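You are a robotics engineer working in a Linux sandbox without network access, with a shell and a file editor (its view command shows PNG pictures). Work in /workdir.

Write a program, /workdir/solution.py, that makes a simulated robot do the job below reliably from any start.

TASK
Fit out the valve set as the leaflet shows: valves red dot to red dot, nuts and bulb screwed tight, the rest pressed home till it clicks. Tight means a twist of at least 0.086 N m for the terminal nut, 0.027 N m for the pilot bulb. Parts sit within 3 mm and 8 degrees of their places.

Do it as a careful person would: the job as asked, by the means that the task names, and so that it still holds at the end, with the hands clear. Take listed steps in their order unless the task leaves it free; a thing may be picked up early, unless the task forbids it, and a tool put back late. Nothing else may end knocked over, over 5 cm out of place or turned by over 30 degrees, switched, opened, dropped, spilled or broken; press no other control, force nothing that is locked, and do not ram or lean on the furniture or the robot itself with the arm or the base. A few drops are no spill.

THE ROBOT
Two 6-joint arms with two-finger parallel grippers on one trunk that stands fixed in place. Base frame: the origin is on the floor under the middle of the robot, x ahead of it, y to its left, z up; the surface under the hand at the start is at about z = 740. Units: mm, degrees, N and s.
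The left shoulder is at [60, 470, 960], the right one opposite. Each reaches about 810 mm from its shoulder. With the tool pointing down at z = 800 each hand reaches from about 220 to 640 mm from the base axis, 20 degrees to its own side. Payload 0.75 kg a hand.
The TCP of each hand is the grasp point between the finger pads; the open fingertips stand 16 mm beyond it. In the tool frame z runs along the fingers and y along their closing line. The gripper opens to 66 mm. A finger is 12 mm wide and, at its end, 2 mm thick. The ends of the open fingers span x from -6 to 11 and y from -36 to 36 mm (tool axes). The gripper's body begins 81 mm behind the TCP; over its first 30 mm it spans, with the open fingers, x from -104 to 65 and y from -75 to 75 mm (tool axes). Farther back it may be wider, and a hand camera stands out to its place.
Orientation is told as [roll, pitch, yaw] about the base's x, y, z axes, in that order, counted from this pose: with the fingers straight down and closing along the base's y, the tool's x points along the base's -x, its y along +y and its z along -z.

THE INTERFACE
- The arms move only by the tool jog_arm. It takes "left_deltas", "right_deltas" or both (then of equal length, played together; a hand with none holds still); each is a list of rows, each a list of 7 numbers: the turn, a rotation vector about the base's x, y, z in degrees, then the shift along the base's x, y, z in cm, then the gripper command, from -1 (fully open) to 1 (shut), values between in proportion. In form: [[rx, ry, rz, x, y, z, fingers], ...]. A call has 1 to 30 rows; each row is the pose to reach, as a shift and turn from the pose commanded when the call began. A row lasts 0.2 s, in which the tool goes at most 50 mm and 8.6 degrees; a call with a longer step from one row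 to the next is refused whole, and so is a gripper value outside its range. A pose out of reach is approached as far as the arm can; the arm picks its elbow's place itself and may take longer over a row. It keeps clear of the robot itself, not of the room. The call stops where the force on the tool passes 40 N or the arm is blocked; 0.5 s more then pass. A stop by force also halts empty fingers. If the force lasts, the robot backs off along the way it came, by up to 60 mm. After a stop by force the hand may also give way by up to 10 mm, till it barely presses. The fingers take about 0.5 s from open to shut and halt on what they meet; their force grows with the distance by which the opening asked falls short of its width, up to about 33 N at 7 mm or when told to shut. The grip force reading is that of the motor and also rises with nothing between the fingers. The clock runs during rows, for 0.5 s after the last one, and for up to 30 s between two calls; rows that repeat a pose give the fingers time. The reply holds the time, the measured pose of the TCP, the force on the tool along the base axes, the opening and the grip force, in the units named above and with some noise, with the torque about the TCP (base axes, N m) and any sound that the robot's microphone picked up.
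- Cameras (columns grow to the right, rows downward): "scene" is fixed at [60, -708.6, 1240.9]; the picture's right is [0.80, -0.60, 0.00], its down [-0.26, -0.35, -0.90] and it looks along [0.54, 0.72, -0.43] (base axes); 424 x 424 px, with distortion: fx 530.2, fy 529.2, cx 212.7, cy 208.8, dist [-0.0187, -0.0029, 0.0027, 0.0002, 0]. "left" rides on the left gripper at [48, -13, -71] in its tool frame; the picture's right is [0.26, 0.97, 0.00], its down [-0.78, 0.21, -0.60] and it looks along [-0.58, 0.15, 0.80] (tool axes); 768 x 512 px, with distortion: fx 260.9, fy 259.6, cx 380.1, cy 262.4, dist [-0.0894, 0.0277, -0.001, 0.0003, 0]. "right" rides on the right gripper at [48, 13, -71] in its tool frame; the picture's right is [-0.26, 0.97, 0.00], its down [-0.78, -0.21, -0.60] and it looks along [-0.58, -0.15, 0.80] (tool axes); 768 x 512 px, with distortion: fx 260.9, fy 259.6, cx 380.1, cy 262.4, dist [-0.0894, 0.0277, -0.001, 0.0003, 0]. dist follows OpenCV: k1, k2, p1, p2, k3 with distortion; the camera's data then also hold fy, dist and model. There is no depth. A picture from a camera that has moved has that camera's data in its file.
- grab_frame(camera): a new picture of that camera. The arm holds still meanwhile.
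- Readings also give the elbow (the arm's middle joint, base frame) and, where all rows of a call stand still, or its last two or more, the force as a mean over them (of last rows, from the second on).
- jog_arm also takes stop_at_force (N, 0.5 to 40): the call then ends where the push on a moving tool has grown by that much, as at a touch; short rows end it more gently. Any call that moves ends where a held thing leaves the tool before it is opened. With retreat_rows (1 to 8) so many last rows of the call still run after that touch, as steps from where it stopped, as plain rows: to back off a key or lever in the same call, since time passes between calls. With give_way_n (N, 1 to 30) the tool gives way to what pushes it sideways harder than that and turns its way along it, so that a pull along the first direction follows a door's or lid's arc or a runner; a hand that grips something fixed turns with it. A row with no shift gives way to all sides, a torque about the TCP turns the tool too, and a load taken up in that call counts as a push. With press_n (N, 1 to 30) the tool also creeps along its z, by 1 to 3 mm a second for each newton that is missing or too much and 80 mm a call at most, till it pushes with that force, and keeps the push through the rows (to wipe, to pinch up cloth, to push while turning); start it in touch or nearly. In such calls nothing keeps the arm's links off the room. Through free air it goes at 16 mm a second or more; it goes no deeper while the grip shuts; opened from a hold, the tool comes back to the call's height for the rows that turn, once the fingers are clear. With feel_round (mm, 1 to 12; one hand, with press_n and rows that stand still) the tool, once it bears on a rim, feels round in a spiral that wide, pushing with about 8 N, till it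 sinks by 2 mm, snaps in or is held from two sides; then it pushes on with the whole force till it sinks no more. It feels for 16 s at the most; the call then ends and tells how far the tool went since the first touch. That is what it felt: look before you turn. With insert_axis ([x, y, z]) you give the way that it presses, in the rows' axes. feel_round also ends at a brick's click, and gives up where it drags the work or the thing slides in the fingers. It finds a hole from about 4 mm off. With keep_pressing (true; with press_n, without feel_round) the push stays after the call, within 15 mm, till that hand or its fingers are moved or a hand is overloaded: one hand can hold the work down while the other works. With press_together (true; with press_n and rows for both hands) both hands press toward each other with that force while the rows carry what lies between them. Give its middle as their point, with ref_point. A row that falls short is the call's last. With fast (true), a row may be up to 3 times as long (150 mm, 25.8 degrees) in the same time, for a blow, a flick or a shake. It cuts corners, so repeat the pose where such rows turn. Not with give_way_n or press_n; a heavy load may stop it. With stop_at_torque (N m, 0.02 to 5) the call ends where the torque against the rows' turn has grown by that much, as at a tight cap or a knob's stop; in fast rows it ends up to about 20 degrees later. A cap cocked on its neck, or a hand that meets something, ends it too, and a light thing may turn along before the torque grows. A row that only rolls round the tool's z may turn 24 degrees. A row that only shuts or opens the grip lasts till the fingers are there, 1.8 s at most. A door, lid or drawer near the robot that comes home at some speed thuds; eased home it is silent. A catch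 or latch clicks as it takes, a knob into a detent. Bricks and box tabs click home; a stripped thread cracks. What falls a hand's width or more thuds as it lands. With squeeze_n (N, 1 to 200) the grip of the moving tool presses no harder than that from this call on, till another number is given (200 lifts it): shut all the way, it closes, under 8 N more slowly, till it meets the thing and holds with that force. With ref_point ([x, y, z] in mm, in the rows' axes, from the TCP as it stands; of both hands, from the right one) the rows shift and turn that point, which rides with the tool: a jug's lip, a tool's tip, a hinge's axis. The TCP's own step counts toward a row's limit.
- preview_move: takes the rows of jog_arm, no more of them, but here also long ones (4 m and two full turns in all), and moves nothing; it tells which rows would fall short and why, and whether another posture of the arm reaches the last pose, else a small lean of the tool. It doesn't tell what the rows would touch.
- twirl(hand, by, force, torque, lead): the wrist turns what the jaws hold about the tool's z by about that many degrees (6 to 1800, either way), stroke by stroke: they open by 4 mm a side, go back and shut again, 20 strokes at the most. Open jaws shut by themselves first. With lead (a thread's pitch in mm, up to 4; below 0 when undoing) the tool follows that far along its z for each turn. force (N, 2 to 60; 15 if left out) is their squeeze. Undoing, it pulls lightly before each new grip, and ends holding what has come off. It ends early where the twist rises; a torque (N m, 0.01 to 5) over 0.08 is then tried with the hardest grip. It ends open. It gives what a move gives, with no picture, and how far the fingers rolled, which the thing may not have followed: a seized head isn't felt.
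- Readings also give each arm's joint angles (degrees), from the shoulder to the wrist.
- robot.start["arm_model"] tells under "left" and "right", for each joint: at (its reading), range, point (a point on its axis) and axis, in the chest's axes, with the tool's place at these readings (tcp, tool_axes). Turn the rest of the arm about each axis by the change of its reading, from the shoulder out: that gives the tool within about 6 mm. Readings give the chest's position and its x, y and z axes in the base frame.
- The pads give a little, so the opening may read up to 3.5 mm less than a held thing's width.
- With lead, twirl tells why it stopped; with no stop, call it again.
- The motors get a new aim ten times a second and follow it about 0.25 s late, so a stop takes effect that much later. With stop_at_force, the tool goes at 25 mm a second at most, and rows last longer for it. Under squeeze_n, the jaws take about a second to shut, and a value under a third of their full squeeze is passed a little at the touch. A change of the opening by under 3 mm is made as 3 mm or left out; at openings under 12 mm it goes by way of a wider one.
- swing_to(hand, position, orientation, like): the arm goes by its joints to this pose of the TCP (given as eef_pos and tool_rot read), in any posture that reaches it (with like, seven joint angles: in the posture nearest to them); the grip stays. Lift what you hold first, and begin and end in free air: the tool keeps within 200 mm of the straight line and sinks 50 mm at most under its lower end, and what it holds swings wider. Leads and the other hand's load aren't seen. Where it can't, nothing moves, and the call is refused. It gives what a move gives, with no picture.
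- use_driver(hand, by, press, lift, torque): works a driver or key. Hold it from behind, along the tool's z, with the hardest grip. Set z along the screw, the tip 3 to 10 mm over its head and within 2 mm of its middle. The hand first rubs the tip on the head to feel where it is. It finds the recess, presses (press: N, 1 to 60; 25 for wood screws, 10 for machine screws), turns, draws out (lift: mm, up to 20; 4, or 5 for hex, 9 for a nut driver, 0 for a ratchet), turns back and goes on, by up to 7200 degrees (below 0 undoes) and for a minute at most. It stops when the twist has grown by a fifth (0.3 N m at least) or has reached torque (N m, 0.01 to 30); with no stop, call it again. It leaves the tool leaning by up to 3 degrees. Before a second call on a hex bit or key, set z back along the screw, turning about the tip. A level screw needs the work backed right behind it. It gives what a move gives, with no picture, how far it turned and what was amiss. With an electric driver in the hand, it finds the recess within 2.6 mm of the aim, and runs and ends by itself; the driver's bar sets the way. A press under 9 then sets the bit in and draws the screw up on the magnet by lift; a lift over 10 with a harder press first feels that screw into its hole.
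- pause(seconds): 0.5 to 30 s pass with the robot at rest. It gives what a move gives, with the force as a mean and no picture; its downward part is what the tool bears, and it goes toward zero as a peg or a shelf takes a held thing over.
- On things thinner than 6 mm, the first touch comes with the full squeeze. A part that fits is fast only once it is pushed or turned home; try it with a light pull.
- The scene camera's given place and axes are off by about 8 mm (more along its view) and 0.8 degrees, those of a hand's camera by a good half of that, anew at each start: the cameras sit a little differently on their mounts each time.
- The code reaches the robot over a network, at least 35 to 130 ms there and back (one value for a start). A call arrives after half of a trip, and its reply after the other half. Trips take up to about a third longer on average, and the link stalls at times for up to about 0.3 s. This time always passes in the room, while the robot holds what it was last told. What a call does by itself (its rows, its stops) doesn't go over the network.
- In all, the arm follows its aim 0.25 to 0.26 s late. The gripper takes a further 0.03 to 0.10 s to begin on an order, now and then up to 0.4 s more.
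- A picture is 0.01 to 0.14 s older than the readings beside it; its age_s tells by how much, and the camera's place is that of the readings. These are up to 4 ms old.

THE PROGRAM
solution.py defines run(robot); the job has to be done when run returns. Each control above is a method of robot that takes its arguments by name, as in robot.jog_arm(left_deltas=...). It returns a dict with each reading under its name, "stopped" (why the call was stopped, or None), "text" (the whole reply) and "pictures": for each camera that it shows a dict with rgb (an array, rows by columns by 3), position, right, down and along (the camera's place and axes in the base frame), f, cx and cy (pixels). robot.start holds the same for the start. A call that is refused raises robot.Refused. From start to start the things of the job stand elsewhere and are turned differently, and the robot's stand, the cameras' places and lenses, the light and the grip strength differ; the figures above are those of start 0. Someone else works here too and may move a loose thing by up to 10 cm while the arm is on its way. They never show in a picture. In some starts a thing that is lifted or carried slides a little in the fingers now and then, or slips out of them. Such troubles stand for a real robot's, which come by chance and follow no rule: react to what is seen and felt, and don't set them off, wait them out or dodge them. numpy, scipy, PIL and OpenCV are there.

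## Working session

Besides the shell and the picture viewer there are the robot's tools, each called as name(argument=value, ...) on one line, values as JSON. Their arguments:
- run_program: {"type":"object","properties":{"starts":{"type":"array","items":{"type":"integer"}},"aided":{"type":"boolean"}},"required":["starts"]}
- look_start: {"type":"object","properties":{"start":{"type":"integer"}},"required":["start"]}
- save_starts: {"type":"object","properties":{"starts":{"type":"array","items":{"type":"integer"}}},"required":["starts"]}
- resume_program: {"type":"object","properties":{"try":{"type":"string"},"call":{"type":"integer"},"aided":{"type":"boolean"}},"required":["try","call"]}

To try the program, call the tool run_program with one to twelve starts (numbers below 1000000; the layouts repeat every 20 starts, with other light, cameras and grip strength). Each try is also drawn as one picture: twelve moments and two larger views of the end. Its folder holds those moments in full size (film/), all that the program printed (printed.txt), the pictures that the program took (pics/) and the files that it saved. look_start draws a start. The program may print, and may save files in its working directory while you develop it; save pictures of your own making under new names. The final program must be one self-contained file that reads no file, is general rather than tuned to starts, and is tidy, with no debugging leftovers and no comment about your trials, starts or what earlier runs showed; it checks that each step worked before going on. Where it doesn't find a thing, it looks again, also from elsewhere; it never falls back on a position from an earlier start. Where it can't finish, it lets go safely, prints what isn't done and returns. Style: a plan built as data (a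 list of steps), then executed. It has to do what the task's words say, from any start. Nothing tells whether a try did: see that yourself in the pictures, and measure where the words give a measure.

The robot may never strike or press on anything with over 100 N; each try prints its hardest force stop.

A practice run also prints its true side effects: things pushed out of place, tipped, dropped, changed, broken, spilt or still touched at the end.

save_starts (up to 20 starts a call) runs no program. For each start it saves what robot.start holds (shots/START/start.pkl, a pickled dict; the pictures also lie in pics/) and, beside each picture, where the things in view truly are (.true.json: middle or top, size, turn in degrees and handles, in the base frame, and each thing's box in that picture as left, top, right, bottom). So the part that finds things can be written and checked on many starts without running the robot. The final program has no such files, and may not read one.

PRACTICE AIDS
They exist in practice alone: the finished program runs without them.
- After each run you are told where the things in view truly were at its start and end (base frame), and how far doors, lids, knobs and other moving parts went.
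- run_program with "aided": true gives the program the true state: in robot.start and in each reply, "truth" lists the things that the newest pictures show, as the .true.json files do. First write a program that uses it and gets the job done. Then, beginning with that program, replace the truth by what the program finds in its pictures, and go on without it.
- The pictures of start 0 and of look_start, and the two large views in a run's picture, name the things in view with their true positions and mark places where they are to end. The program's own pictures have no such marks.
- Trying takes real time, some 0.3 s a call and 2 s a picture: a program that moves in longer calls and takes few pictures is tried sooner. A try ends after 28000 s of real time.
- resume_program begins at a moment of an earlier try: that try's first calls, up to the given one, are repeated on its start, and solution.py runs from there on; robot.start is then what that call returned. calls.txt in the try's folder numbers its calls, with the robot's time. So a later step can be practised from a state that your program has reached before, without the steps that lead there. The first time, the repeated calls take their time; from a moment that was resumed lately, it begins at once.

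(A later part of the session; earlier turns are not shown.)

```bash
cd /workdir; sed -n 960,1400p solution.py
```

```text
    def tool(self, arm, q=None, state=None):
        """The tool's true pose at the joint readings q."""
        errors = (self.state if state is None else state)[self.slots[arm]]
        q = arm.joints if q is None else q
        return twisted(shifted(arm.forward(q + errors[:6]), errors[6:9]), errors[9:15] + errors[LOCAL])

    def joints(self, arm, tool, near=None):
        """The joint readings at which the tool truly has this pose."""
        errors = self.state[self.slots[arm]]
        plain = shifted(tool, -errors[6:9]) @ inverse(twisted(pose(), errors[9:15] + errors[LOCAL]))
        return arm.solve(plain, arm.joints if near is None else near) - errors[:6]

    def camera(self, arm, state=None):
        return self.tool(arm, state=state) @ arm.mount

    def pose(self, thing, state=None):
        if isinstance(thing, Arm):
            return self.tool(thing, state=state)
        if thing in self.slots:
            x, y, z, yaw = (self.state if state is None else state)[self.slots[thing]]
            return pose(thing.at[:3, 3] + (x, y, z), rz(yaw) @ thing.at[:3, :3])
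        return thing.at if thing.parent is None else self.pose(thing.parent, state) @ thing.at

    def attach(self, part, parent, at=None):
        """Lets a part, at that pose in the base frame, ride on another parent."""
        at = self.pose(part) if at is None else at
        part.parent, part.at = parent, at if parent is None else inverse(self.pose(parent)) @ at

    def laden(self, stand, without=None):
        riders = [(part.shape, part.at) for part in self.parts.values() if part.parent is stand and part is not without]
        return Shape.joined([(stand.shape, pose())] + riders)

    def others(self, arm, *left_out):
        """All that may hide or lie behind something, in the frame of the arm's camera."""
        into = inverse(self.camera(arm))
        things = [*self.stands.values(), *self.parts.values()]
        return [(jaws_shape(round(arm.width, 1)), inverse(arm.mount))] + [
            (thing.shape, into @ self.pose(thing)) for thing in things
            if thing not in left_out and thing.parent not in left_out]

    def look(self, arm):
        """A new picture; the part of the arm's error that goes with its posture fades as it moves."""
        picture, local = arm.take_picture(), self.slots[arm][LOCAL]
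        kept = 0.93 * np.exp(-norm(arm.joints - self.last_look.get(arm, arm.joints)) / 30)
        self.state[local] *= kept
        self.variance[local] *= kept
        self.variance[:, local] *= kept
        self.variance[local, local] += (1 - kept ** 2) * ARM_DOUBT[LOCAL] ** 2
        self.last_look[arm] = arm.joints
        return picture

    def calibrate(self, arm, picture):
        """Finds from the fingers' edges how the camera sits on its mount; tells whether it is sure."""
        prior, jaws, up = inverse(arm.told_mount), jaws_shape(round(arm.width, 1)), picture.told[2, :3]
        spread, near = (adjoint(arm.told_mount) @ np.diag(doubts) for doubts in MOUNT_DOUBTS)
        starts = [locate(picture, jaws, pose(shift) @ prior, near, [], up, 300).at for shift in MOUNT_SHIFTS]
        fit = max((refine(picture, jaws, start, prior, spread, [], up) for start in starts), key=lambda f: f.score)
        fits = self.mount_fits[arm]
        fits.append(replace(fit, outline=None))
        best = max(fits, key=lambda f: f.score)
        use = [f for f in fits if f.score > 0.7 * best.score and norm(twist_between(best.at, f.at)) < 1.5]
        weights = [f.information + np.linalg.inv(spread @ spread.T) for f in use]
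        pull = sum(weight @ twist_between(best.at, f.at) for weight, f in zip(weights, use))
        arm.mount = inverse(twisted(best.at, np.linalg.solve(sum(weights), pull)))
        return best.support > 0.65 and len(use) > 1

    def _expect(self, arm, stand, state):
        """The stand's pose in the camera, and how its twist depends on the state."""
        seen = lambda s: inverse(self.camera(arm, s)) @ self.pose(stand, s)
        at, slope = seen(state), np.zeros((6, len(state)))
        for k in np.r_[self.slots[arm], self.slots[stand]]:
            slope[:, k] = twist_between(at, seen(state + 0.01 * (np.arange(len(state)) == k))) * 100
        return at, slope

    def _learn(self, arm, stand, fit):
        state, noise = self.state, fit.noise()
        for _ in range(3):
            at, slope = self._expect(arm, stand, state)
            gain = self.variance @ slope.T @ np.linalg.inv(slope @ self.variance @ slope.T + noise)
            step = self.state + gain @ (twist_between(at, fit.at) + slope @ (state - self.state)) - state
            state = state + step
            if abs(step).max() < 0.5:
                break
        self.state, self.variance = state, self.variance - gain @ slope @ self.variance
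        self.variance = (self.variance + self.variance.T) / 2

    def track(self, arm, picture, stand, without=None):
        """Fits a stand near where it is thought to be and learns from it; False if it is in view but not there."""
        at, slope = self._expect(arm, stand, self.state)
        shape, others = self.laden(stand, without), self.others(arm, stand)
        if without is not None and without.parent is stand:
            others.append((without.shape, at @ without.at))
        slots, best, variances = self.slots[stand], None, []
        for creep in (0.12, 0.6, 4.0):
            variances.append(self.variance.copy())
            variances[-1][slots, slots] += (creep * np.array([1, 1, 0, 0.35])) ** 2
        for variance in variances[::2]:
            spread = np.linalg.cholesky(2 * slope @ variance @ slope.T + np.diag([0.5] * 3 + [0.25] * 3) ** 2)
            fit = locate(picture, shape, at, spread, others, self.camera(arm)[2, :3])
            if fit.count < 60:
                return True
            if best is None or fit.support > best.support + 0.06:
                best = fit
            if best.support > 0.46:
                break
        if best.support < 0.28:
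            return False
        miss = twist_between(at, best.at)
        for self.variance in variances:
            if miss @ np.linalg.solve(slope @ self.variance @ slope.T + best.noise(), miss) < 25:
                break
        self._learn(arm, stand, best)
        return True

    def find(self, arm, picture, stand, radius, yaws):
        """Searches a picture widely for a stand, forgetting where it was; tells whether it was found."""
        camera, shape = self.camera(arm), self.laden(stand)
        others, fits = self.others(arm, *self.stands.values()), []
        for _, at in sweep(picture, camera, shape, self.pose(stand), radius, yaws):
            at = inverse(camera) @ at
            spread = np.diag([3.5, 3.5, 0, 1.8, 1.8, 2.2])
            spread[:3, 2] = 9 * unit(inverse(at)[:3, 3])
            fit = locate(picture, shape, at, spread, others, camera[2, :3])
            fits.append(refine(picture, shape, fit.at, fit.at, spread, others, camera[2, :3]))
            if fits[-1].support > 0.55:
                break
        fit = max(fits, key=lambda f: f.support * (f.count >= 80))
        if fit.support < 0.4 or fit.count < 80:
            return False
        at, slots = camera @ fit.at, self.slots[stand]
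        stand.at = pose((*at[:2, 3], TABLE), rz(heading(at[:, 0])))
        slots = slots[[0, 1, 3]]
        self.state[slots], self.variance[slots], self.variance[:, slots] = 0, 0, 0
        self.variance[slots, slots] = 50 ** 2
        self._learn(arm, stand, fit)
        return True


# ----------------------------------------------------------------------------------------
# Choosing grasps and ways. Most sockets lie beyond the reach of an upright tool, so the
# hand takes each part at the lean that it will need when it sets the part down.
# ----------------------------------------------------------------------------------------
STRAIGHT_WRIST = np.array([0, 0, 0, 0, 70, 0])
PAD, TIP = 3.0, 16.5                    # tool x of the pads' middle, tool z of the fingertips
ANY_TURN = tuple(range(0, 360, 15))


@dataclass(eq=False)
class Kind:
    """How a sort of part is held and fitted; heights count from the part's underside."""
    width: float                        # between the jaws
    tips: float                         # height of the fingertips
    bite: float                         # from the fingertips up to the gripped point
    top: float                          # height of its top
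    entry: float                        # height over its seat at which it first meets the case
    caught: float                       # height over its seat below which it is surely on or in its socket
    bears: float = -np.inf              # height over its seat by which it has to have met its thread
    play: float = np.inf                # how far along its x it may land, where its socket lets it slide
    turns: tuple = ANY_TURN             # turns that leave the part looking the same
    closing: tuple = (0,)               # the jaws' closing line, as turns from the part's y
    room: float = 14.0                  # how much wider than the part the jaws open
    sways: tuple = (0,)                 # turns of the closing line about the part's x
    centred: bool = False               # whether the gripped point has to be the same at any lean
    rolls: bool = False                 # whether it is round about the closing line
    stands: bool = True                 # whether it can be stood on the table
    sunk: float = 0.0                   # how deep it sits in its store
    squeeze: float = 200.0              # N; this much is no limit
    strokes: tuple = (0,)               # degrees by which it may be screwed on with one grip, the best first
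    turning: float = 0.0                # degrees within which it should come down its thread
    twist: float = 0.0                  # N m at which it is tight
    last_squeeze: float = 200.0         # N, for tightening it
    misjudged: float = 2.2              # by how much its size in a picture may mislead about its distance
    rests: tuple = ((0, 0, 0),)         # how it may come to lie, as rotation vectors
    dot: tuple = ()                     # the place of its red dot
    otherwise: object = None            # another way to hold it, for where this one is out of reach

    @property
    def opening(self):
        return self.width + self.room

    @property
    def gripped(self):
        return (self.tips + self.bite) * UP

    @property
    def makeshift(self):
        """For a part that lies awkwardly: a shallower hold, which need not serve to screw it on."""
        return replace(self, tips=self.tips + 2, bite=self.bite - 1.5, strokes=(0,))


@dataclass
class Grasp:
    cost: float
    arm: Arm
    pick: np.ndarray                    # the tool's pose in the frame of the part as it lies
    place: np.ndarray                   # the tool's pose in the frame of the seat
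    stroke: float = 0.0


def hold(kind, heading_, lean, sway):
    """The tool's pose in a part's frame; a positive lean lowers the camera's side."""
    over_tips = kind.bite if kind.centred else kind.bite * np.cos(lean * RAD) + 5 * abs(np.sin(lean * RAD))
    axes = rz(heading_) @ rx(sway) @ ry(-lean) @ DOWN
    return pose((kind.tips + over_tips) * UP, axes) @ pose((-PAD, 0, kind.bite - TIP))


def resting(shape, place, axes):
    """The pose of a shape with these axes whose middle is over that place and whose lowest point is at its height."""
    points = shape.edges[:, :3] @ axes.T
    return pose(place - np.r_[(points.min(0) + points.max(0))[:2] / 2, points[:, 2].min()], axes)


def toppled(part, at):
    return at[2, 2] < 0.5 and not part.kind.rolls


@functools.lru_cache(maxsize=32)
def hand_points(sign, width):
    """Points all over the gripper, in the tool's frame."""
    points, along = [], np.linspace(0, 1, 16)[:, None] ** 1.4
    for side in (-1, 1):
        inner, back = finger_corners(side, width)
        ridges = np.array([a + along * (b - a) for a, b in (inner[[0, 4]], inner[[1, 2]], back[[1, 2]], back[[0, 4]])])
        points += [*ridges, *(ridges + np.roll(ridges, 1, 0)) / 2]
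        points.append(list(itertools.product((16, 27), side * (width / 2 + np.array([8, 17, 27])), (-41, -50, -60))))
    for x, y, z in (((-30, -15, 0, 14, 28), np.linspace(-75, 75, 11), (-74, -100)),
                    ((44, 55, 66), -13 * sign + np.array([-11, 0, 11]), (-68, -80, -94)),
                    ((-104, -80, -55), (-26, 0, 26), (-92, -118, -145)),
                    ((-35, 0, 35), (-35, 0, 35), (-125, -150, -175, -200))):
        points.append(list(itertools.product(x, y, z)))
    return np.concatenate(points)


class Planner:
    def __init__(self, world):
        self.world = world

    def obstacles(self, *left_out):
        things = [*self.world.stands.values(), *self.world.parts.values()]
        return Shape.joined([(thing.shape, self.world.pose(thing)) for thing in things
                             if thing not in left_out and not isinstance(thing.parent, Arm)], edges=False)

    @staticmethod
    def clearance(obstacles, points):
        return min([points[:, 2].min() - TABLE] + [obstacles.distance(points[k:k + 150], 12.0)
                                                   for k in range(0, len(points), 150)])

    def strain(self, arm, tool):
        """How awkward a pose is for an arm; infinite where it cannot work there."""
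        if arm.stretch(tool) > 610:
            return np.inf
        q = self.world.joints(arm, tool, STRAIGHT_WRIST)
        stretch = arm.stretch(arm.forward(q))
        if stretch > 594 or abs(q[4]) < 9 or (q < JOINT_RANGE[0]).any() or (q > JOINT_RANGE[1] - 2).any():
            return np.inf
        return norm((max(0, stretch - 556) / 15, max(0, 30 - abs(q[4])) / 11, q[3] / 110, q[5] / 130)) ** 2

    def crowding(self, arm, tool, width, obstacles, rises=(0, 14, 32)):
        points = carry(tool, hand_points(arm.sign, round(width)))
        gap = min(self.clearance(obstacles, points + rise * UP) for rise in rises)
        return np.inf if gap < 1.0 else (max(0, 6 - gap) / 2.2) ** 2

    def best_hold(self, arm, kind, at, holds, obstacles, bound, stroke=0.0):
        """The least (cost, hold) below bound among some holds on a part at this pose, where a stroke begins."""
        best, turned = (bound, None), [at @ pose(axes=rz(a)) for a in sorted({stroke / 2, 0, -stroke / 2})]
        strains = [max(self.strain(arm, a @ h) for a in turned) + extra for extra, h in holds]
        for k in np.argsort(strains):
            if strains[k] >= best[0]:
                break
            cost = strains[k] + max(self.crowding(arm, a @ holds[k][1], kind.opening, obstacles) for a in turned)
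            if cost < best[0]:
                best = (cost, pose(axes=rz(stroke / 2)) @ holds[k][1])
        return best

    def grasp(self, part, source, seat, bound=60.0, kind=None, steepest=64):
        """The easiest way for one hand to bring a part from source to seat, or None."""
        kind, obstacles, best = kind or part.kind, self.obstacles(part), Grasp(bound, None, None, None)
        ways = itertools.product(range(-steepest, steepest + 1, 4), kind.closing, kind.sways, enumerate(kind.strokes))
        families = sorted((((lean / 22) ** 2 + 0.6 * (lean < 0) + (sway / 16) ** 2 + 2 * k, stroke,
                            [(0, hold(kind, closing + yaw, lean, sway)) for yaw in kind.turns])
                           for lean, closing, sway, (k, stroke) in ways), key=lambda family: family[0])
        if kind.rolls:
            families = [(0, 0, [(cost / 2, h) for cost, _, holds in families for _, h in holds])]
        for (cost, stroke, holds), arm in itertools.product(families, self.world.arms.values()):
            if cost >= best.cost:
                break
            if max(norm(at[:3, 3] - arm.shoulder) for at in (source, seat)) > 830:
                continue
            placing, place = self.best_hold(arm, kind, seat, holds, obstacles, best.cost - cost, stroke)
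            if place is not None:
                end_for_end = lambda h: len(kind.turns) == 2 and h[:3, 1] @ place[:3, 1] < 0
                picks = [(extra + 3 * end_for_end(h), h) for extra, h in holds]
                picking, pick = self.best_hold(arm, kind, source, picks, obstacles, best.cost - cost - placing)
                if pick is not None:
                    best = Grasp(cost + placing + picking, arm, pick, place, stroke)
        return best if best.arm else None

    def fingertips_on(self, part, seat):
        """How a hand best stands on a seated part: (arm, opening, tool in the seat's frame, touching point)."""
        kind = replace(part.kind, width=0.4 * part.kind.width, room=0, tips=part.kind.top, bite=0, sways=(0,),
                       centred=False, rolls=False)
        grasp = self.grasp(part, seat, seat, kind=kind)
        if grasp is None:
            raise Trouble(f'the top of the {part.name} is out of reach')
        point = np.array([PAD + np.clip(-35 * grasp.place[2, 0], -4.9, 4.9), 0, TIP])
        return grasp.arm, kind.width, pose(kind.top * UP, grasp.place[:3, :3]) @ pose(-point), point

    def by_way_of_table(self, part, source, seat, bound=60.0):
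        """A free spot on the table from which another grasp gets the part to its seat: (grasp, spot) or None."""
        obstacles, case = self.obstacles(part), self.world.pose(self.world.stands['case'])
        spots = [np.array([x, case[1, 3] + y, TABLE]) for y in (0, -50, 50) for x in (case[0, 3] - 175, 290)]
        ring = np.array([(55 * np.cos(a), 55 * np.sin(a), 10) for a in np.arange(24) * np.pi / 12] + [(0, 0, 10)])
        best, lying = None, toppled(part, source)
        kind, steepest = (part.kind.makeshift, 96) if lying else (part.kind, 64)
        yaws = range(0, 360, 45) if lying else (0,) if kind.turns == ANY_TURN else (0, 45, -45)
        if lying and not self.grasp(part, source, source, 2 * bound, kind, steepest):
            return None
        for spot in [spot for spot in spots if obstacles.distance(spot + ring) > 5][:3]:
            for yaw in yaws:
                axes = rz(yaw) @ (source if lying else seat)[:3, :3]
                rest = resting(part.shape, spot, axes) if lying else pose(spot, axes)
                onward = self.grasp(part, rest, seat, bound, kind)
                first = onward and self.grasp(part, source, rest, bound - onward.cost, kind, steepest)
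                if first:
                    bound, best = first.cost + onward.cost - 0.5, (first, rest)
            if best:
                return best

    def within_reach(self, arm, tool, pivot):
        """The pose, leant about a point of the tool toward the shoulder by as much as it takes to reach it."""
        point = carry(tool, pivot)
        for _ in range(8):
            if arm.stretch(arm.forward(self.world.joints(arm, tool))) < 598:
                return tool
            tool = pose(point, turn(unit(np.cross(arm.shoulder - point, tool[:3, 2])))) @ pose(-point) @ tool
        raise BadGrip('the place is out of reach with this grip')

    def raised(self, arm, tool, rise, near):
        """The joints for a pose lifted by rise, drawn in toward the shoulder if need be."""
        tool = shifted(tool, rise * UP)
        inward = unit((arm.shoulder - tool[:3, 3]) * [1, 1, 0])
        for _ in range(40):
            q = self.world.joints(arm, tool, near)
            if arm.stretch(arm.forward(q)) < 601:
                break
            tool = shifted(tool, 2 * inward)
        return q

    def way(self, arm, q):
        """How far to rise here, and how far above the goal to arrive, for a clear swing between."""
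        obstacles, here, there = self.obstacles(), self.world.tool(arm), self.world.tool(arm, q)
        points = hand_points(arm.sign, round(arm.width))[::2]
        if arm.held:
            points = np.r_[points, carry(arm.held.at, arm.held.shape.edges[::5, :3])]
        for level in min(here[2, 3], there[2, 3]) + np.arange(0, 281, 35):
            rises = [max(0, level - tool[2, 3]) for tool in (here, there)]
            a, b = self.raised(arm, here, rises[0], arm.joints), self.raised(arm, there, rises[1], q)
            steps = np.linspace(0, 1, 3 + int(abs(b - a).max() / 2.5))
            if all(self.clearance(obstacles, carry(self.world.tool(arm, a + (b - a) * s), points)) > 11 for s in steps):
                break
        return rises


# ----------------------------------------------------------------------------------------
# Moving and looking
# ----------------------------------------------------------------------------------------
FINGERTIPS = np.array([PAD, 0, TIP])
# How a held part may have moved: along and about the tool's axes, and straight down. Still, slid, or knocked.
HOLD_DOUBTS = ((0.7, 0.4, 0.6, 1, 3, 1, 0.3), (0.9, 0.4, 0.9, 1.2, 8, 1.2, 4), (2.5, 0.5, 2.5, 2, 20, 2, 6))
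DEPTH_DOUBT = 2.5                       # of a distance that is judged by a part's size in the picture


def leaning(place, heading_, lean):
    return pose(place, rz(heading_) @ ry(-lean) @ DOWN)


def above(at, height):
    return shifted(at, height * UP)


def level_spread(at, doubts):
    """Doubts along and about the base's axes, as twists of a thing at that pose."""
    return adjoint(pose(axes=at[:3, :3].T)) @ np.diag(doubts)


class Hands:
    def __init__(self, world):
        self.world, self.planner, self.case = world, Planner(world), world.stands['case']
        self.arm = world.arms['right']      # the arm at work
        self.taken = None                   # the held part's pose in the tool's frame as it was picked up
        self.depth_error = 0.0              # by how much the held part looks farther than it is

    def glide(self, arm, tool, step=14.0):
        """A straight move to a true pose."""
        start = self.world.tool(arm)
        twist, path = twist_between(start, tool), [arm.joints]
        count = int(max(norm(twist[:3]) / step, norm(twist[3:]) / 5)) + 1
        for k in range(1, count + 1):
            q = self.planner.raised(arm, twisted(start, twist * k / count), 0, path[-1])
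            path.append(rolled_near(q, path[-1], 12))
        stopped = arm.trace(path[1:])
        if stopped:
            raise Trouble(f'the {arm.side} arm was {stopped}')

    def rise(self, arm, height):
        self.glide(arm, above(self.world.tool(arm), height), step=20.0)

    def settle(self, arm, tool, point, tolerance=1.0):
        """Brings a point of the tool to where it is at that pose; returns by how much it is off."""
        for _ in range(2):
            self.glide(arm, tool)
            miss = carry(self.world.tool(arm), point) - carry(tool, point)
            if norm(miss[:2]) < tolerance and abs(miss[2]) < 2 * tolerance:
                break
        return miss

    def swivel(self, arm, axis, grip, angle, **options):
        """Turns the tool about the z of the pose axis; grip is its pose there at the angle 0."""
        path, start = [arm.joints], heading((inverse(axis) @ self.world.tool(arm) @ inverse(grip))[:, 0])
        for a in np.linspace(start, angle, int(abs(angle - start) / 7) + 2):
            path.append(self.world.joints(arm, axis @ pose(axes=rz(a)) @ grip, path[-1]))
        stopped = arm.trace(path[1:], **options)
        if stopped:
            raise Trouble(f'the {arm.side} arm was {stopped}')

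    def travel(self, arm, tool):
        """Goes to a pose by a clear way."""
        q = self.planner.raised(arm, tool, 0, STRAIGHT_WRIST)
        here, there = self.planner.way(arm, q)
        if here > 1:
            self.rise(arm, here)
        stopped = arm.swing(self.planner.raised(arm, tool, there, q))
        if stopped:
            raise Trouble(f'the {arm.side} arm was {stopped}')
        if there > 1:
            self.glide(arm, tool)

    def stand_by(self, arm):
        home = leaning((330, 330 * arm.sign, 990), 0, 0)
        if norm((self.world.tool(arm) - home)[:3, 3]) > 60:
```

```bash
cd /workdir; sed -n 1400,1790p solution.py
```

```text
        if norm((self.world.tool(arm) - home)[:3, 3]) > 60:
            self.travel(arm, home)

    def use(self, arm):
        """Puts an arm to work, with the other one out of its way."""
        for other in self.world.arms.values():
            if other is not arm:
                self.stand_by(other)
        self.arm = arm

    def find_stand(self, arm, stand):
        """Searches for a stand from above, from several sides if need be."""
        middle = self.world.pose(stand)[:3, 3]
        for back, aside, height in ((110, 0, 1000), (150, 70, 1000), (90, -70, 1020), (170, 0, 950)):
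            place = min(middle[0] - back, 440), middle[1] + aside + 50 * arm.sign * (stand is self.case), height
            self.travel(arm, leaning(place, 0, 8))
            picture = self.world.look(arm)
            if not arm.held:
                self.world.calibrate(arm, picture)
            if self.world.find(arm, picture, stand, 130, np.arange(-42, 43, 3.5)):
                return
        raise Trouble(f'the {stand.name} was not found')

    def survey(self, first_looks, close_looks):
        """Finds the stands, and learns how the cameras sit and how the arms' readings err."""
        world = self.world
        for side, name in first_looks:
            self.arm = world.arms[side]
            self.find_stand(self.arm, world.stands[name])
        for rounds in range(3):
            sure = {}
            for side, names, place, heading_, lean in close_looks:
                arm = world.arms[side]
                self.use(arm)
                over = carry(world.pose(world.stands[names[0]]), place)
                self.travel(arm, leaning(over, heading_ + 20 * rounds, lean))
                picture = world.look(arm)
                sure[side] = world.calibrate(arm, picture)
                for name in names:
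                    world.track(arm, picture, world.stands[name])
            if all(sure.values()):
                return

    def look(self, arm, stand, without=None):
        """A new picture, in which the stand has to be where it was."""
        picture = self.world.look(arm)
        if not self.world.track(arm, picture, stand, without):
            self.find_stand(arm, stand)
            raise Trouble(f'the {stand.name} had to be found again')
        return picture

    def fit_part(self, arm, picture, part, at, spreads):
        """Fits a part round a pose, within ever wider spreads until it fits well; the fit is in the base frame."""
        camera, best = self.world.camera(arm), None
        prior, others = inverse(camera) @ at, self.world.others(arm, part)
        for spread in spreads:
            fit = locate(picture, part.shape, prior, spread, others, camera[2, :3])
            if best is None or fit.support > best.support + 0.08 and fit.score > best.score + 1:
                best = fit
            if best.support > 0.5:
                break
        return replace(best, at=camera @ best.at)

    def look_at_held(self, arm, stand):
        """Looks how the held part sits in the fingers, in which it may have slid or turned."""
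        part, picture = arm.held, self.look(arm, stand)
        at, into = self.world.pose(part), adjoint(inverse(part.at) @ pose(FINGERTIPS - 2 * UP))
        ray = unit(carry(at, part.kind.top / 2 * UP) - self.world.camera(arm)[:3, 3])
        down, deep = (np.r_[at[:3, :3].T @ way, 0, 0, 0] for way in (UP, ray))
        spreads = [np.c_[into @ np.diag(doubts[:6]), doubts[6] * down, DEPTH_DOUBT * deep] for doubts in HOLD_DOUBTS]
        expected, taken = shifted(at, self.depth_error * ray), self.world.tool(arm) @ self.taken
        fit = self.fit_part(arm, picture, part, expected, spreads)
        if norm(twist_between(at, taken) * [1, 1, 1, 0.3, 0.3, 0]) > 3:
            unmoved = self.fit_part(arm, picture, part, taken, spreads[:1])
            if unmoved.score > fit.score:
                fit, expected, self.depth_error = unmoved, taken, 0.0
        if fit.support < 0.18:
            raise BadGrip(f'the {part.name} is not seen well in the fingers')
        seen, twist = fit.at, twist_between(expected, fit.at)
        spread = min(spreads, key=lambda s: twist @ np.linalg.solve(s @ s.T, twist) + np.linalg.slogdet(s @ s.T)[1])
        self.depth_error += DEPTH_DOUBT * np.linalg.lstsq(spread, twist, rcond=None)[0][-1]
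        self.depth_error = np.clip(self.depth_error, -part.kind.misjudged, part.kind.misjudged)
        self.world.attach(part, arm, shifted(seen, -self.depth_error * ray))


# ----------------------------------------------------------------------------------------
# Keeping track of the loose parts, which may be moved by someone or slip out of the fingers
# ----------------------------------------------------------------------------------------
SIGHT_DOUBTS = ((1.5, 1.5, 0.3, 0.3, 0.3, 2), (6, 6, 0.5, 0.5, 0.5, 8), (4, 4, 3, 8, 8, 10))
LEVELS = TABLE + np.array([0, 8, 18.8, PANEL, PANEL + 13])      # heights of what a part can lie on
FAINT, CLEAR = 3.5, 9.5                 # merits of a match: worth a closer look, and sure
FIELD = np.array([[260, -400, TABLE], [690, 400, 900]])         # beyond this the hands might meet the room


def body(part, at):
    """Points on and in a part that has this pose."""
    return carry(at, np.r_[part.shape.edges[::4, :3], part.shape.solids[:, :3]])


def can_rest(points, obstacles, give):
    """Whether a body is clear of other things, within give, and stands on the table or on one of them."""
    if obstacles.distance(points) < -give:
        return False
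    if points[:, 2].min() < TABLE + 4:
        return obstacles.distance(np.array([[*points.mean(0)[:2], TABLE + 4]])) > -2
    return obstacles.distance(points - 4 * UP) < -0.5


def likeness(picture, shape, fit, others, up):
    """By how much the colours within a fitted outline are better explained with the shape than without it."""
    low, high = fit.outline.pixels.min(0), fit.outline.pixels.max(0)
    pixels = low + (high - low) * (np.indices((16, 16)).reshape(2, -1).T + 0.5) / 16
    rays, seen, misses = picture.rays(pixels), np.log(picture.sample(pixels[None])[0] + 25), []
    for sight in (Sight(others), Sight([(shape, fit.at)] + others)):
        _, which, facing = sight.cast(rays)
        miss = seen - np.log(sight.colours(which, facing, up) + 25)
        misses.append(np.minimum(np.hypot(miss.mean(1) / 3, miss.std(1) * np.sqrt(3)), 0.45))
    own = (which >= 0) & (which < sight.first[1])
    steady = sight.solids[which[own], 7]
    return (misses[0] - misses[1])[own] @ steady / max(steady.sum(), 0.3 * own.sum(), 4)


class Seeker(Hands):
    def turn_to_dot(self, picture, part, at):
        """The pose, turned about its own z so that the part's red dot lies where the picture is reddest."""
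        if not part.kind.dot:
            return at
        turned = [at @ pose(axes=rz(angle)) for angle in range(0, 360, 4)]
        into = inverse(self.world.camera(self.arm))
        colours = picture.sample(picture.project(np.array([[carry(into @ t, part.kind.dot) for t in turned]])))[0]
        red = (colours[:, 0] - colours[:, 1:].max(1)) / (colours[:, 0] + 60)
        red = np.convolve(np.r_[red[-2:], red, red[:2]], np.ones(5) / 5, 'valid')
        return turned[red.argmax()] if red.max() > red[0] + 0.1 else at

    def sight(self, arm, part):
        """Looks exactly where a part that is to be picked up stands; returns the picture."""
        picture = self.look(arm, part.parent or self.case, without=part)
        before, may_lean = self.world.pose(part), part.searches or part.parent is self.case
        spreads = [level_spread(before, doubts) for doubts in SIGHT_DOUBTS[:3 if may_lean else 2]]
        fit = self.fit_part(arm, picture, part, before, spreads)
        if fit.support < 0.17:
            part.mirages.append(before[:3, 3])
            raise Trouble(f'the {part.name} is not where it was')
        if part.kind.dot:
            fit = self.fit_part(arm, picture, part, self.turn_to_dot(picture, part, fit.at), spreads[:1])
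        at = fit.at
        self.world.attach(part, part.parent, at)
        if norm((at - before)[:3, 3]) > 12 or abs(twist_between(before, at)[5]) > 15 and part.kind.turns != ANY_TURN:
            raise Trouble(f'the {part.name} does not stand as it did')
        return picture

    def check_neighbours(self, arm, picture, part):
        """A part near by that has left its place may now be in the fingers' way."""
        world, camera = self.world, self.world.camera(arm)
        for other in world.parts.values():
            if other is part or other.lost or other.parent is self.case:
                continue
            if norm((world.pose(other) - world.pose(part))[:2, 3]) < 140:
                at, spread = inverse(camera) @ world.pose(other), level_spread(world.pose(other), SIGHT_DOUBTS[0])
                fit = refine(picture, other.shape, at, at, spread, world.others(arm, other), camera[2, :3])
                if fit.count >= 40 and fit.support < 0.15:
                    other.lost = True
                    raise Trouble(f'the {other.name} is not where it was')

    def look_over(self, part, spot, height, heading_=0):
        """Looks at a spot from about that high, between the open fingers of the hand that gets there best."""
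        world, kind, obstacles = self.world, replace(part.kind, width=66, room=0), self.planner.obstacles()
        spot = pose(np.clip(spot, *FIELD))
        views = [((lean / 20) ** 2 + ((yaw - heading_) / 40) ** 2 + more / 20,
                  leaning((0, 0, 0), yaw, lean) @ pose((15, 0, -(height + more) / np.cos(lean * RAD))))
                 for lean in range(0, 49, 12) for yaw in range(-100, 101, 25) for more in range(0, 91, 30)]
        best = {arm: self.planner.best_hold(arm, kind, spot, views, obstacles, 60) for arm in world.arms.values()}
        arm = min(best, key=lambda a: best[a][0] - (a is self.arm))
        if best[arm][1] is None:
            return None
        self.use(arm)
        self.travel(arm, spot @ best[arm][1])
        arm.open(66)
        picture = self.look(arm, self.case, without=part)
        for stand in world.stands.values():
            if stand is not self.case:
                world.track(arm, picture, stand, part)
        return picture

    def sweep_for(self, picture, part, spot):
        """Poses round a spot at which the picture has edges like the part's, standing or lying on something."""
        camera, obstacles = self.world.camera(self.arm), self.planner.obstacles(part)
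        case, eye, found = inverse(self.world.pose(self.case)), camera[:3, 3], []
        for dx, dy, tilt in itertools.product((-90, 0, 90), (-90, 0, 90), part.kind.rests):
            tile = spot[:2] + (dx, dy)
            beside_case = float(max(abs(carry(case, (*tile, 0))[:2]) - (150, 95)))
            is_round = len(part.kind.turns) > 2 or part.kind.dot
            yaws = range(0, 360 if any(tilt) else 1 if is_round else 360 // len(part.kind.turns), 12)
            for level in [TABLE + 5] * (beside_case > -45) + [TABLE + PANEL] * (beside_case < 45):
                at = resting(part.shape, np.r_[tile, level], turn(tilt))
                if picture.shows(picture.project(carry(inverse(camera), at[:3, 3])), -40):
                    found += sweep(picture, camera, part.shape, at, 48, yaws, 0.6, 3)
        for _, at in sorted(found, key=lambda pair: -pair[0])[:24]:
            points = body(part, at)
            centre, lowest = points.mean(0), points[:, 2].min()
            for level in LEVELS[abs(LEVELS - lowest) < 20]:
                shift = (eye - centre) * (level - lowest) / (eye - centre)[2]
                if can_rest(points + shift, obstacles, 2.5 + part.kind.sunk / 4):
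                    yield shifted(at, shift)

    def matches(self, picture, part, poses, sockets):
        """How likely it is that the part is near each of these poses: (merit, pose) pairs, the best first."""
        camera, others, found = self.world.camera(self.arm), self.world.others(self.arm, part), []
        obstacles = self.planner.obstacles(part)
        for at in poses:
            spread = level_spread(at, (3, 3, 1, 2, 2, 7))
            fit = locate(picture, part.shape, inverse(camera) @ at, spread, others, camera[2, :3])
            at = camera @ fit.at
            place, upright = at[:3, 3], at[2, 2] > 0.8
            astray = [norm(place - likely[:3, 3]) for likely in (self.world.pose(part), *sockets)]
            socketed = upright and any(norm(place - s[:3, 3]) < 12 and place[2] > s[2, 3] - 3.5 for s in sockets)
            if (fit.count >= 20 and fit.support > 0.22 and norm(place - np.clip(place, *FIELD)) < 45
                    and (socketed or can_rest(body(part, at), obstacles, 4.5))):
                odds = 1.2 if socketed else 1 if part.kind.rolls or upright == part.kind.stands else 0.6
                odds /= 1 + (min(astray) / 250) ** 2
                odds *= 0.6 ** sum(norm(place - mirage) < 8 for mirage in part.mirages)
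                found.append((odds * (fit.score + 35 * likeness(picture, part.shape, fit, others, camera[2, :3])), at))
        found.sort(key=lambda pair: -pair[0])
        return [(merit, self.turn_to_dot(picture, part, at)) for merit, at in found if merit > FAINT]

    def sightings(self, part, sockets):
        """Looks where the part was, at the sockets and all around, and closer at the best matches."""
        last, middle, checked = self.world.pose(part), part.kind.top / 2 * UP, []
        likely = [last, *sockets]
        spots = [at[:3, 3] for at in likely] + [last[:3, 3] + 130 * rz(angle)[:, 0] for angle in range(0, 360, 60)]
        for spot, heading_ in zip(sorted(spots, key=lambda s: norm(s - last[:3, 3])), itertools.cycle((0, 50, -50))):
            picture = self.look_over(part, spot + middle, 115, heading_)
            if picture is None:
                continue
            found = self.matches(picture, part, [*likely, *self.sweep_for(picture, part, spot)], sockets)
            places = ((merit, carry(at, middle)) for merit, at in found)
            fresh = ((merit, place) for merit, place in places if all(norm(place - p) > 8 for p in checked))
            for merit, place in itertools.islice(fresh, 2):
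                checked.append(place)
                picture = self.look_over(part, place, 55 + middle[2])
                near = [at for _, at in found if norm(carry(at, middle) - place) < 20]
                for closer, at in self.matches(picture, part, near, sockets)[:1] if picture else ():
                    yield np.sqrt(merit * closer), at

    def seek(self, part, sockets):
        """Takes the first clear sighting of a part, or else the best one; tells whether there was any."""
        world, merit, at = self.world, 0, None
        part.searches += 1
        for sighting in self.sightings(part, sockets):
            merit, at = max((merit, at), sighting, key=lambda pair: pair[0])
            if merit > CLEAR:
                break
        if merit:
            sunk = LEVELS[:2] - body(part, at)[:, 2].min()
            at = above(at, max([0, *sunk[sunk < 4]]))
            under = [s for s in world.stands.values() if s.shape.distance(body(part, inverse(world.pose(s)) @ at)) < 3]
            world.attach(part, under[0] if under else None, at)
            part.lost = False
        return not part.lost


# ----------------------------------------------------------------------------------------
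# The actions that a step of the plan is made of. Each one checks its own result and does
# only what is still wanting, so that a step can be begun again after a trouble.
# ----------------------------------------------------------------------------------------
ATTEMPTS, TOUCHES = 10, 15
GRIP_PUSHES, TOP_PUSHES = (10, 14, 18, 22, 26, 30), (12, 18, 24, 28, 32, 35, 37, 37, 39, 39, 42, 45)     # N


class Probing:
    """Where a hole may be, counted from where it is seen, after the touches that have missed it."""

    def __init__(self):
        self.places = np.indices((21, 21)).reshape(2, -1).T / 2 - 5
        self.chance = self.bell((0, 0), 0.9) + 0.04 * self.bell((0, 0), 2.2)

    def bell(self, middle, width):
        return np.exp(-0.5 * ((self.places - middle) ** 2).sum(1) / width ** 2)

    def missed(self, place):
        self.chance *= 1 - 0.8 * self.bell(place, 0.85)

    def best(self):
        return np.r_[max(self.places, key=lambda place: self.chance @ self.bell(place, 0.9)), 0]


class Fitter(Seeker):
    grasp = None                        # by which the held part was taken
    source = None                       # where it was taken from: its parent and its pose on that

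    def __init__(self, world, plan):
        super().__init__(world)
        self.plan = plan

    def seat(self, step):
        return self.world.pose(self.case) @ step.place

    def offset(self, step):
        """By how much the middle of the step's part is off its place."""
        part = self.world.parts[step.name]
        at, middle = inverse(self.seat(step)) @ self.world.pose(part), part.kind.top / 2 * UP
        return carry(at, middle) - middle

    def seated(self, step):
        """Whether the part stands free on or in its socket."""
        part, off = self.world.parts[step.name], self.offset(step)
        return (part.parent is self.case and norm(off[:2]) < 3.5 and off[2] < part.kind.caught + 1.5
                and angle_between(self.world.pose(part)[:3, 2], UP) < 12)

    def pick(self, part, grasp):
        world, arm, kind = self.world, grasp.arm, part.kind
        goal = lambda: world.pose(part) @ grasp.pick
        tallest = max(world.pose(p)[2, 3] + p.kind.top for p in world.parts.values() if p.parent is part.parent)
        self.use(arm)
        arm.open(kind.opening)
        self.travel(arm, above(goal(), max(26, tallest + 12 - carry(goal(), FINGERTIPS)[2])))
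        self.check_neighbours(arm, self.sight(arm, part), part)
        self.glide(arm, above(goal(), 16))
        self.sight(arm, part)
        if self.settle(arm, goal(), FINGERTIPS)[2] > 4.5:
            raise Trouble(f'the fingers did not get down beside the {part.name}')
        arm.open(0, squeeze_n=kind.squeeze)
        if not -4.5 < arm.width - kind.width < 1.5:
            part.mirages.append(world.pose(part)[:3, 3])
            raise Trouble(f'the fingers did not close on the {part.name}')
        self.grasp, self.source, self.depth_error = grasp, (part.parent, part.at), 0.0
        world.attach(part, arm)
        part.at = shifted(part.at, (0, -carry(part.at, kind.gripped)[1], 0)) @ grasp.pick @ inverse(grasp.place)
        arm.held, self.taken = part, part.at
        self.rise(arm, 28)
        world.sounds.clear()
        self.look_at_held(arm, self.source[0] or self.case)

    def lower(self, arm, stand, place, entry, caught, bears=-np.inf, play=np.inf):
        """Lowers the held part to a pose on a stand or the table, feeling for the hole; tells whether it went in."""
        world, part, probing, drift, rim = self.world, arm.held, Probing(), np.zeros(3), entry + 1
        there = lambda: world.pose(stand) @ place if stand else place
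        goal = lambda shift: self.planner.within_reach(arm, shifted(there(), shift) @ inverse(part.at), part.at[:3, 3])
        self.travel(arm, above(there(), entry + 28) @ inverse(part.at))
        self.look_at_held(arm, stand or self.case)
        met_nothing, slid = False, 0.0
        for count in range(TOUCHES):
            probe = probing.best() - slid * there()[:3, 0]
            self.glide(arm, goal(probe + (entry + (24 if met_nothing else 9)) * UP - drift))
            if count % 3 == 0 or met_nothing:
                self.look_at_held(arm, stand or self.case)
            landing = probe
            for aimed in (*np.arange(entry + 5.5, 0.5, -3.5), -1.5):
                self.glide(arm, goal(probe + aimed * UP - drift))
                foot = (world.pose(part) - there())[:3, 3]
                if aimed > entry:
                    landing = foot
                    drift = np.clip(drift + 0.6 * (foot - probe - aimed * UP) * [1, 1, 0], -3, 3)
                elif foot[2] > aimed + 2.6:
                    break
            met_nothing = foot[2] < bears and count < 4
            if met_nothing:
                continue
            if foot[2] >= caught + rim - entry - 1 or norm(foot[:2]) > 6:
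                probing.missed((landing + foot)[:2] / 2)
                rim += 0.5 * np.clip(foot[2] - rim, 0, 3)
            elif abs(foot @ there()[:3, 0]) > play + 0.1 * count and not world.clicked():
                slid += 0.5 * foot @ there()[:3, 0]
            else:
                return True
        return False

    def let_go(self, arm, parent, at):
        part, arm.held = arm.held, None
        self.world.attach(part, parent, at)
        arm.relax()
        arm.open(part.kind.opening)

    def set_down(self, arm, stand, place):
        """Sets the held part down on the table or back where it came from."""
        part, depth = arm.held, arm.held.kind.sunk if stand else 0
        went_in = self.lower(arm, stand, place, depth + 1, max(3.5, depth - 4))
        at = self.world.pose(stand) @ place if stand else place
        self.let_go(arm, stand, shifted(at, (self.world.pose(part) - at)[:3, 3] * [1, 1, 0]))
        part.lost = not went_in
        self.rise(arm, 35)

    def put_back(self, arm):
        parent, at = self.source
        self.set_down(arm, parent, at @ self.grasp.pick @ inverse(self.grasp.place))

    def find(self, step):
        store = self.world.pose(self.world.stands[step.stand]) @ pose(step.store)
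        return self.seek(self.world.parts[step.name], [self.seat(step), store])

    def fetch(self, step):
```

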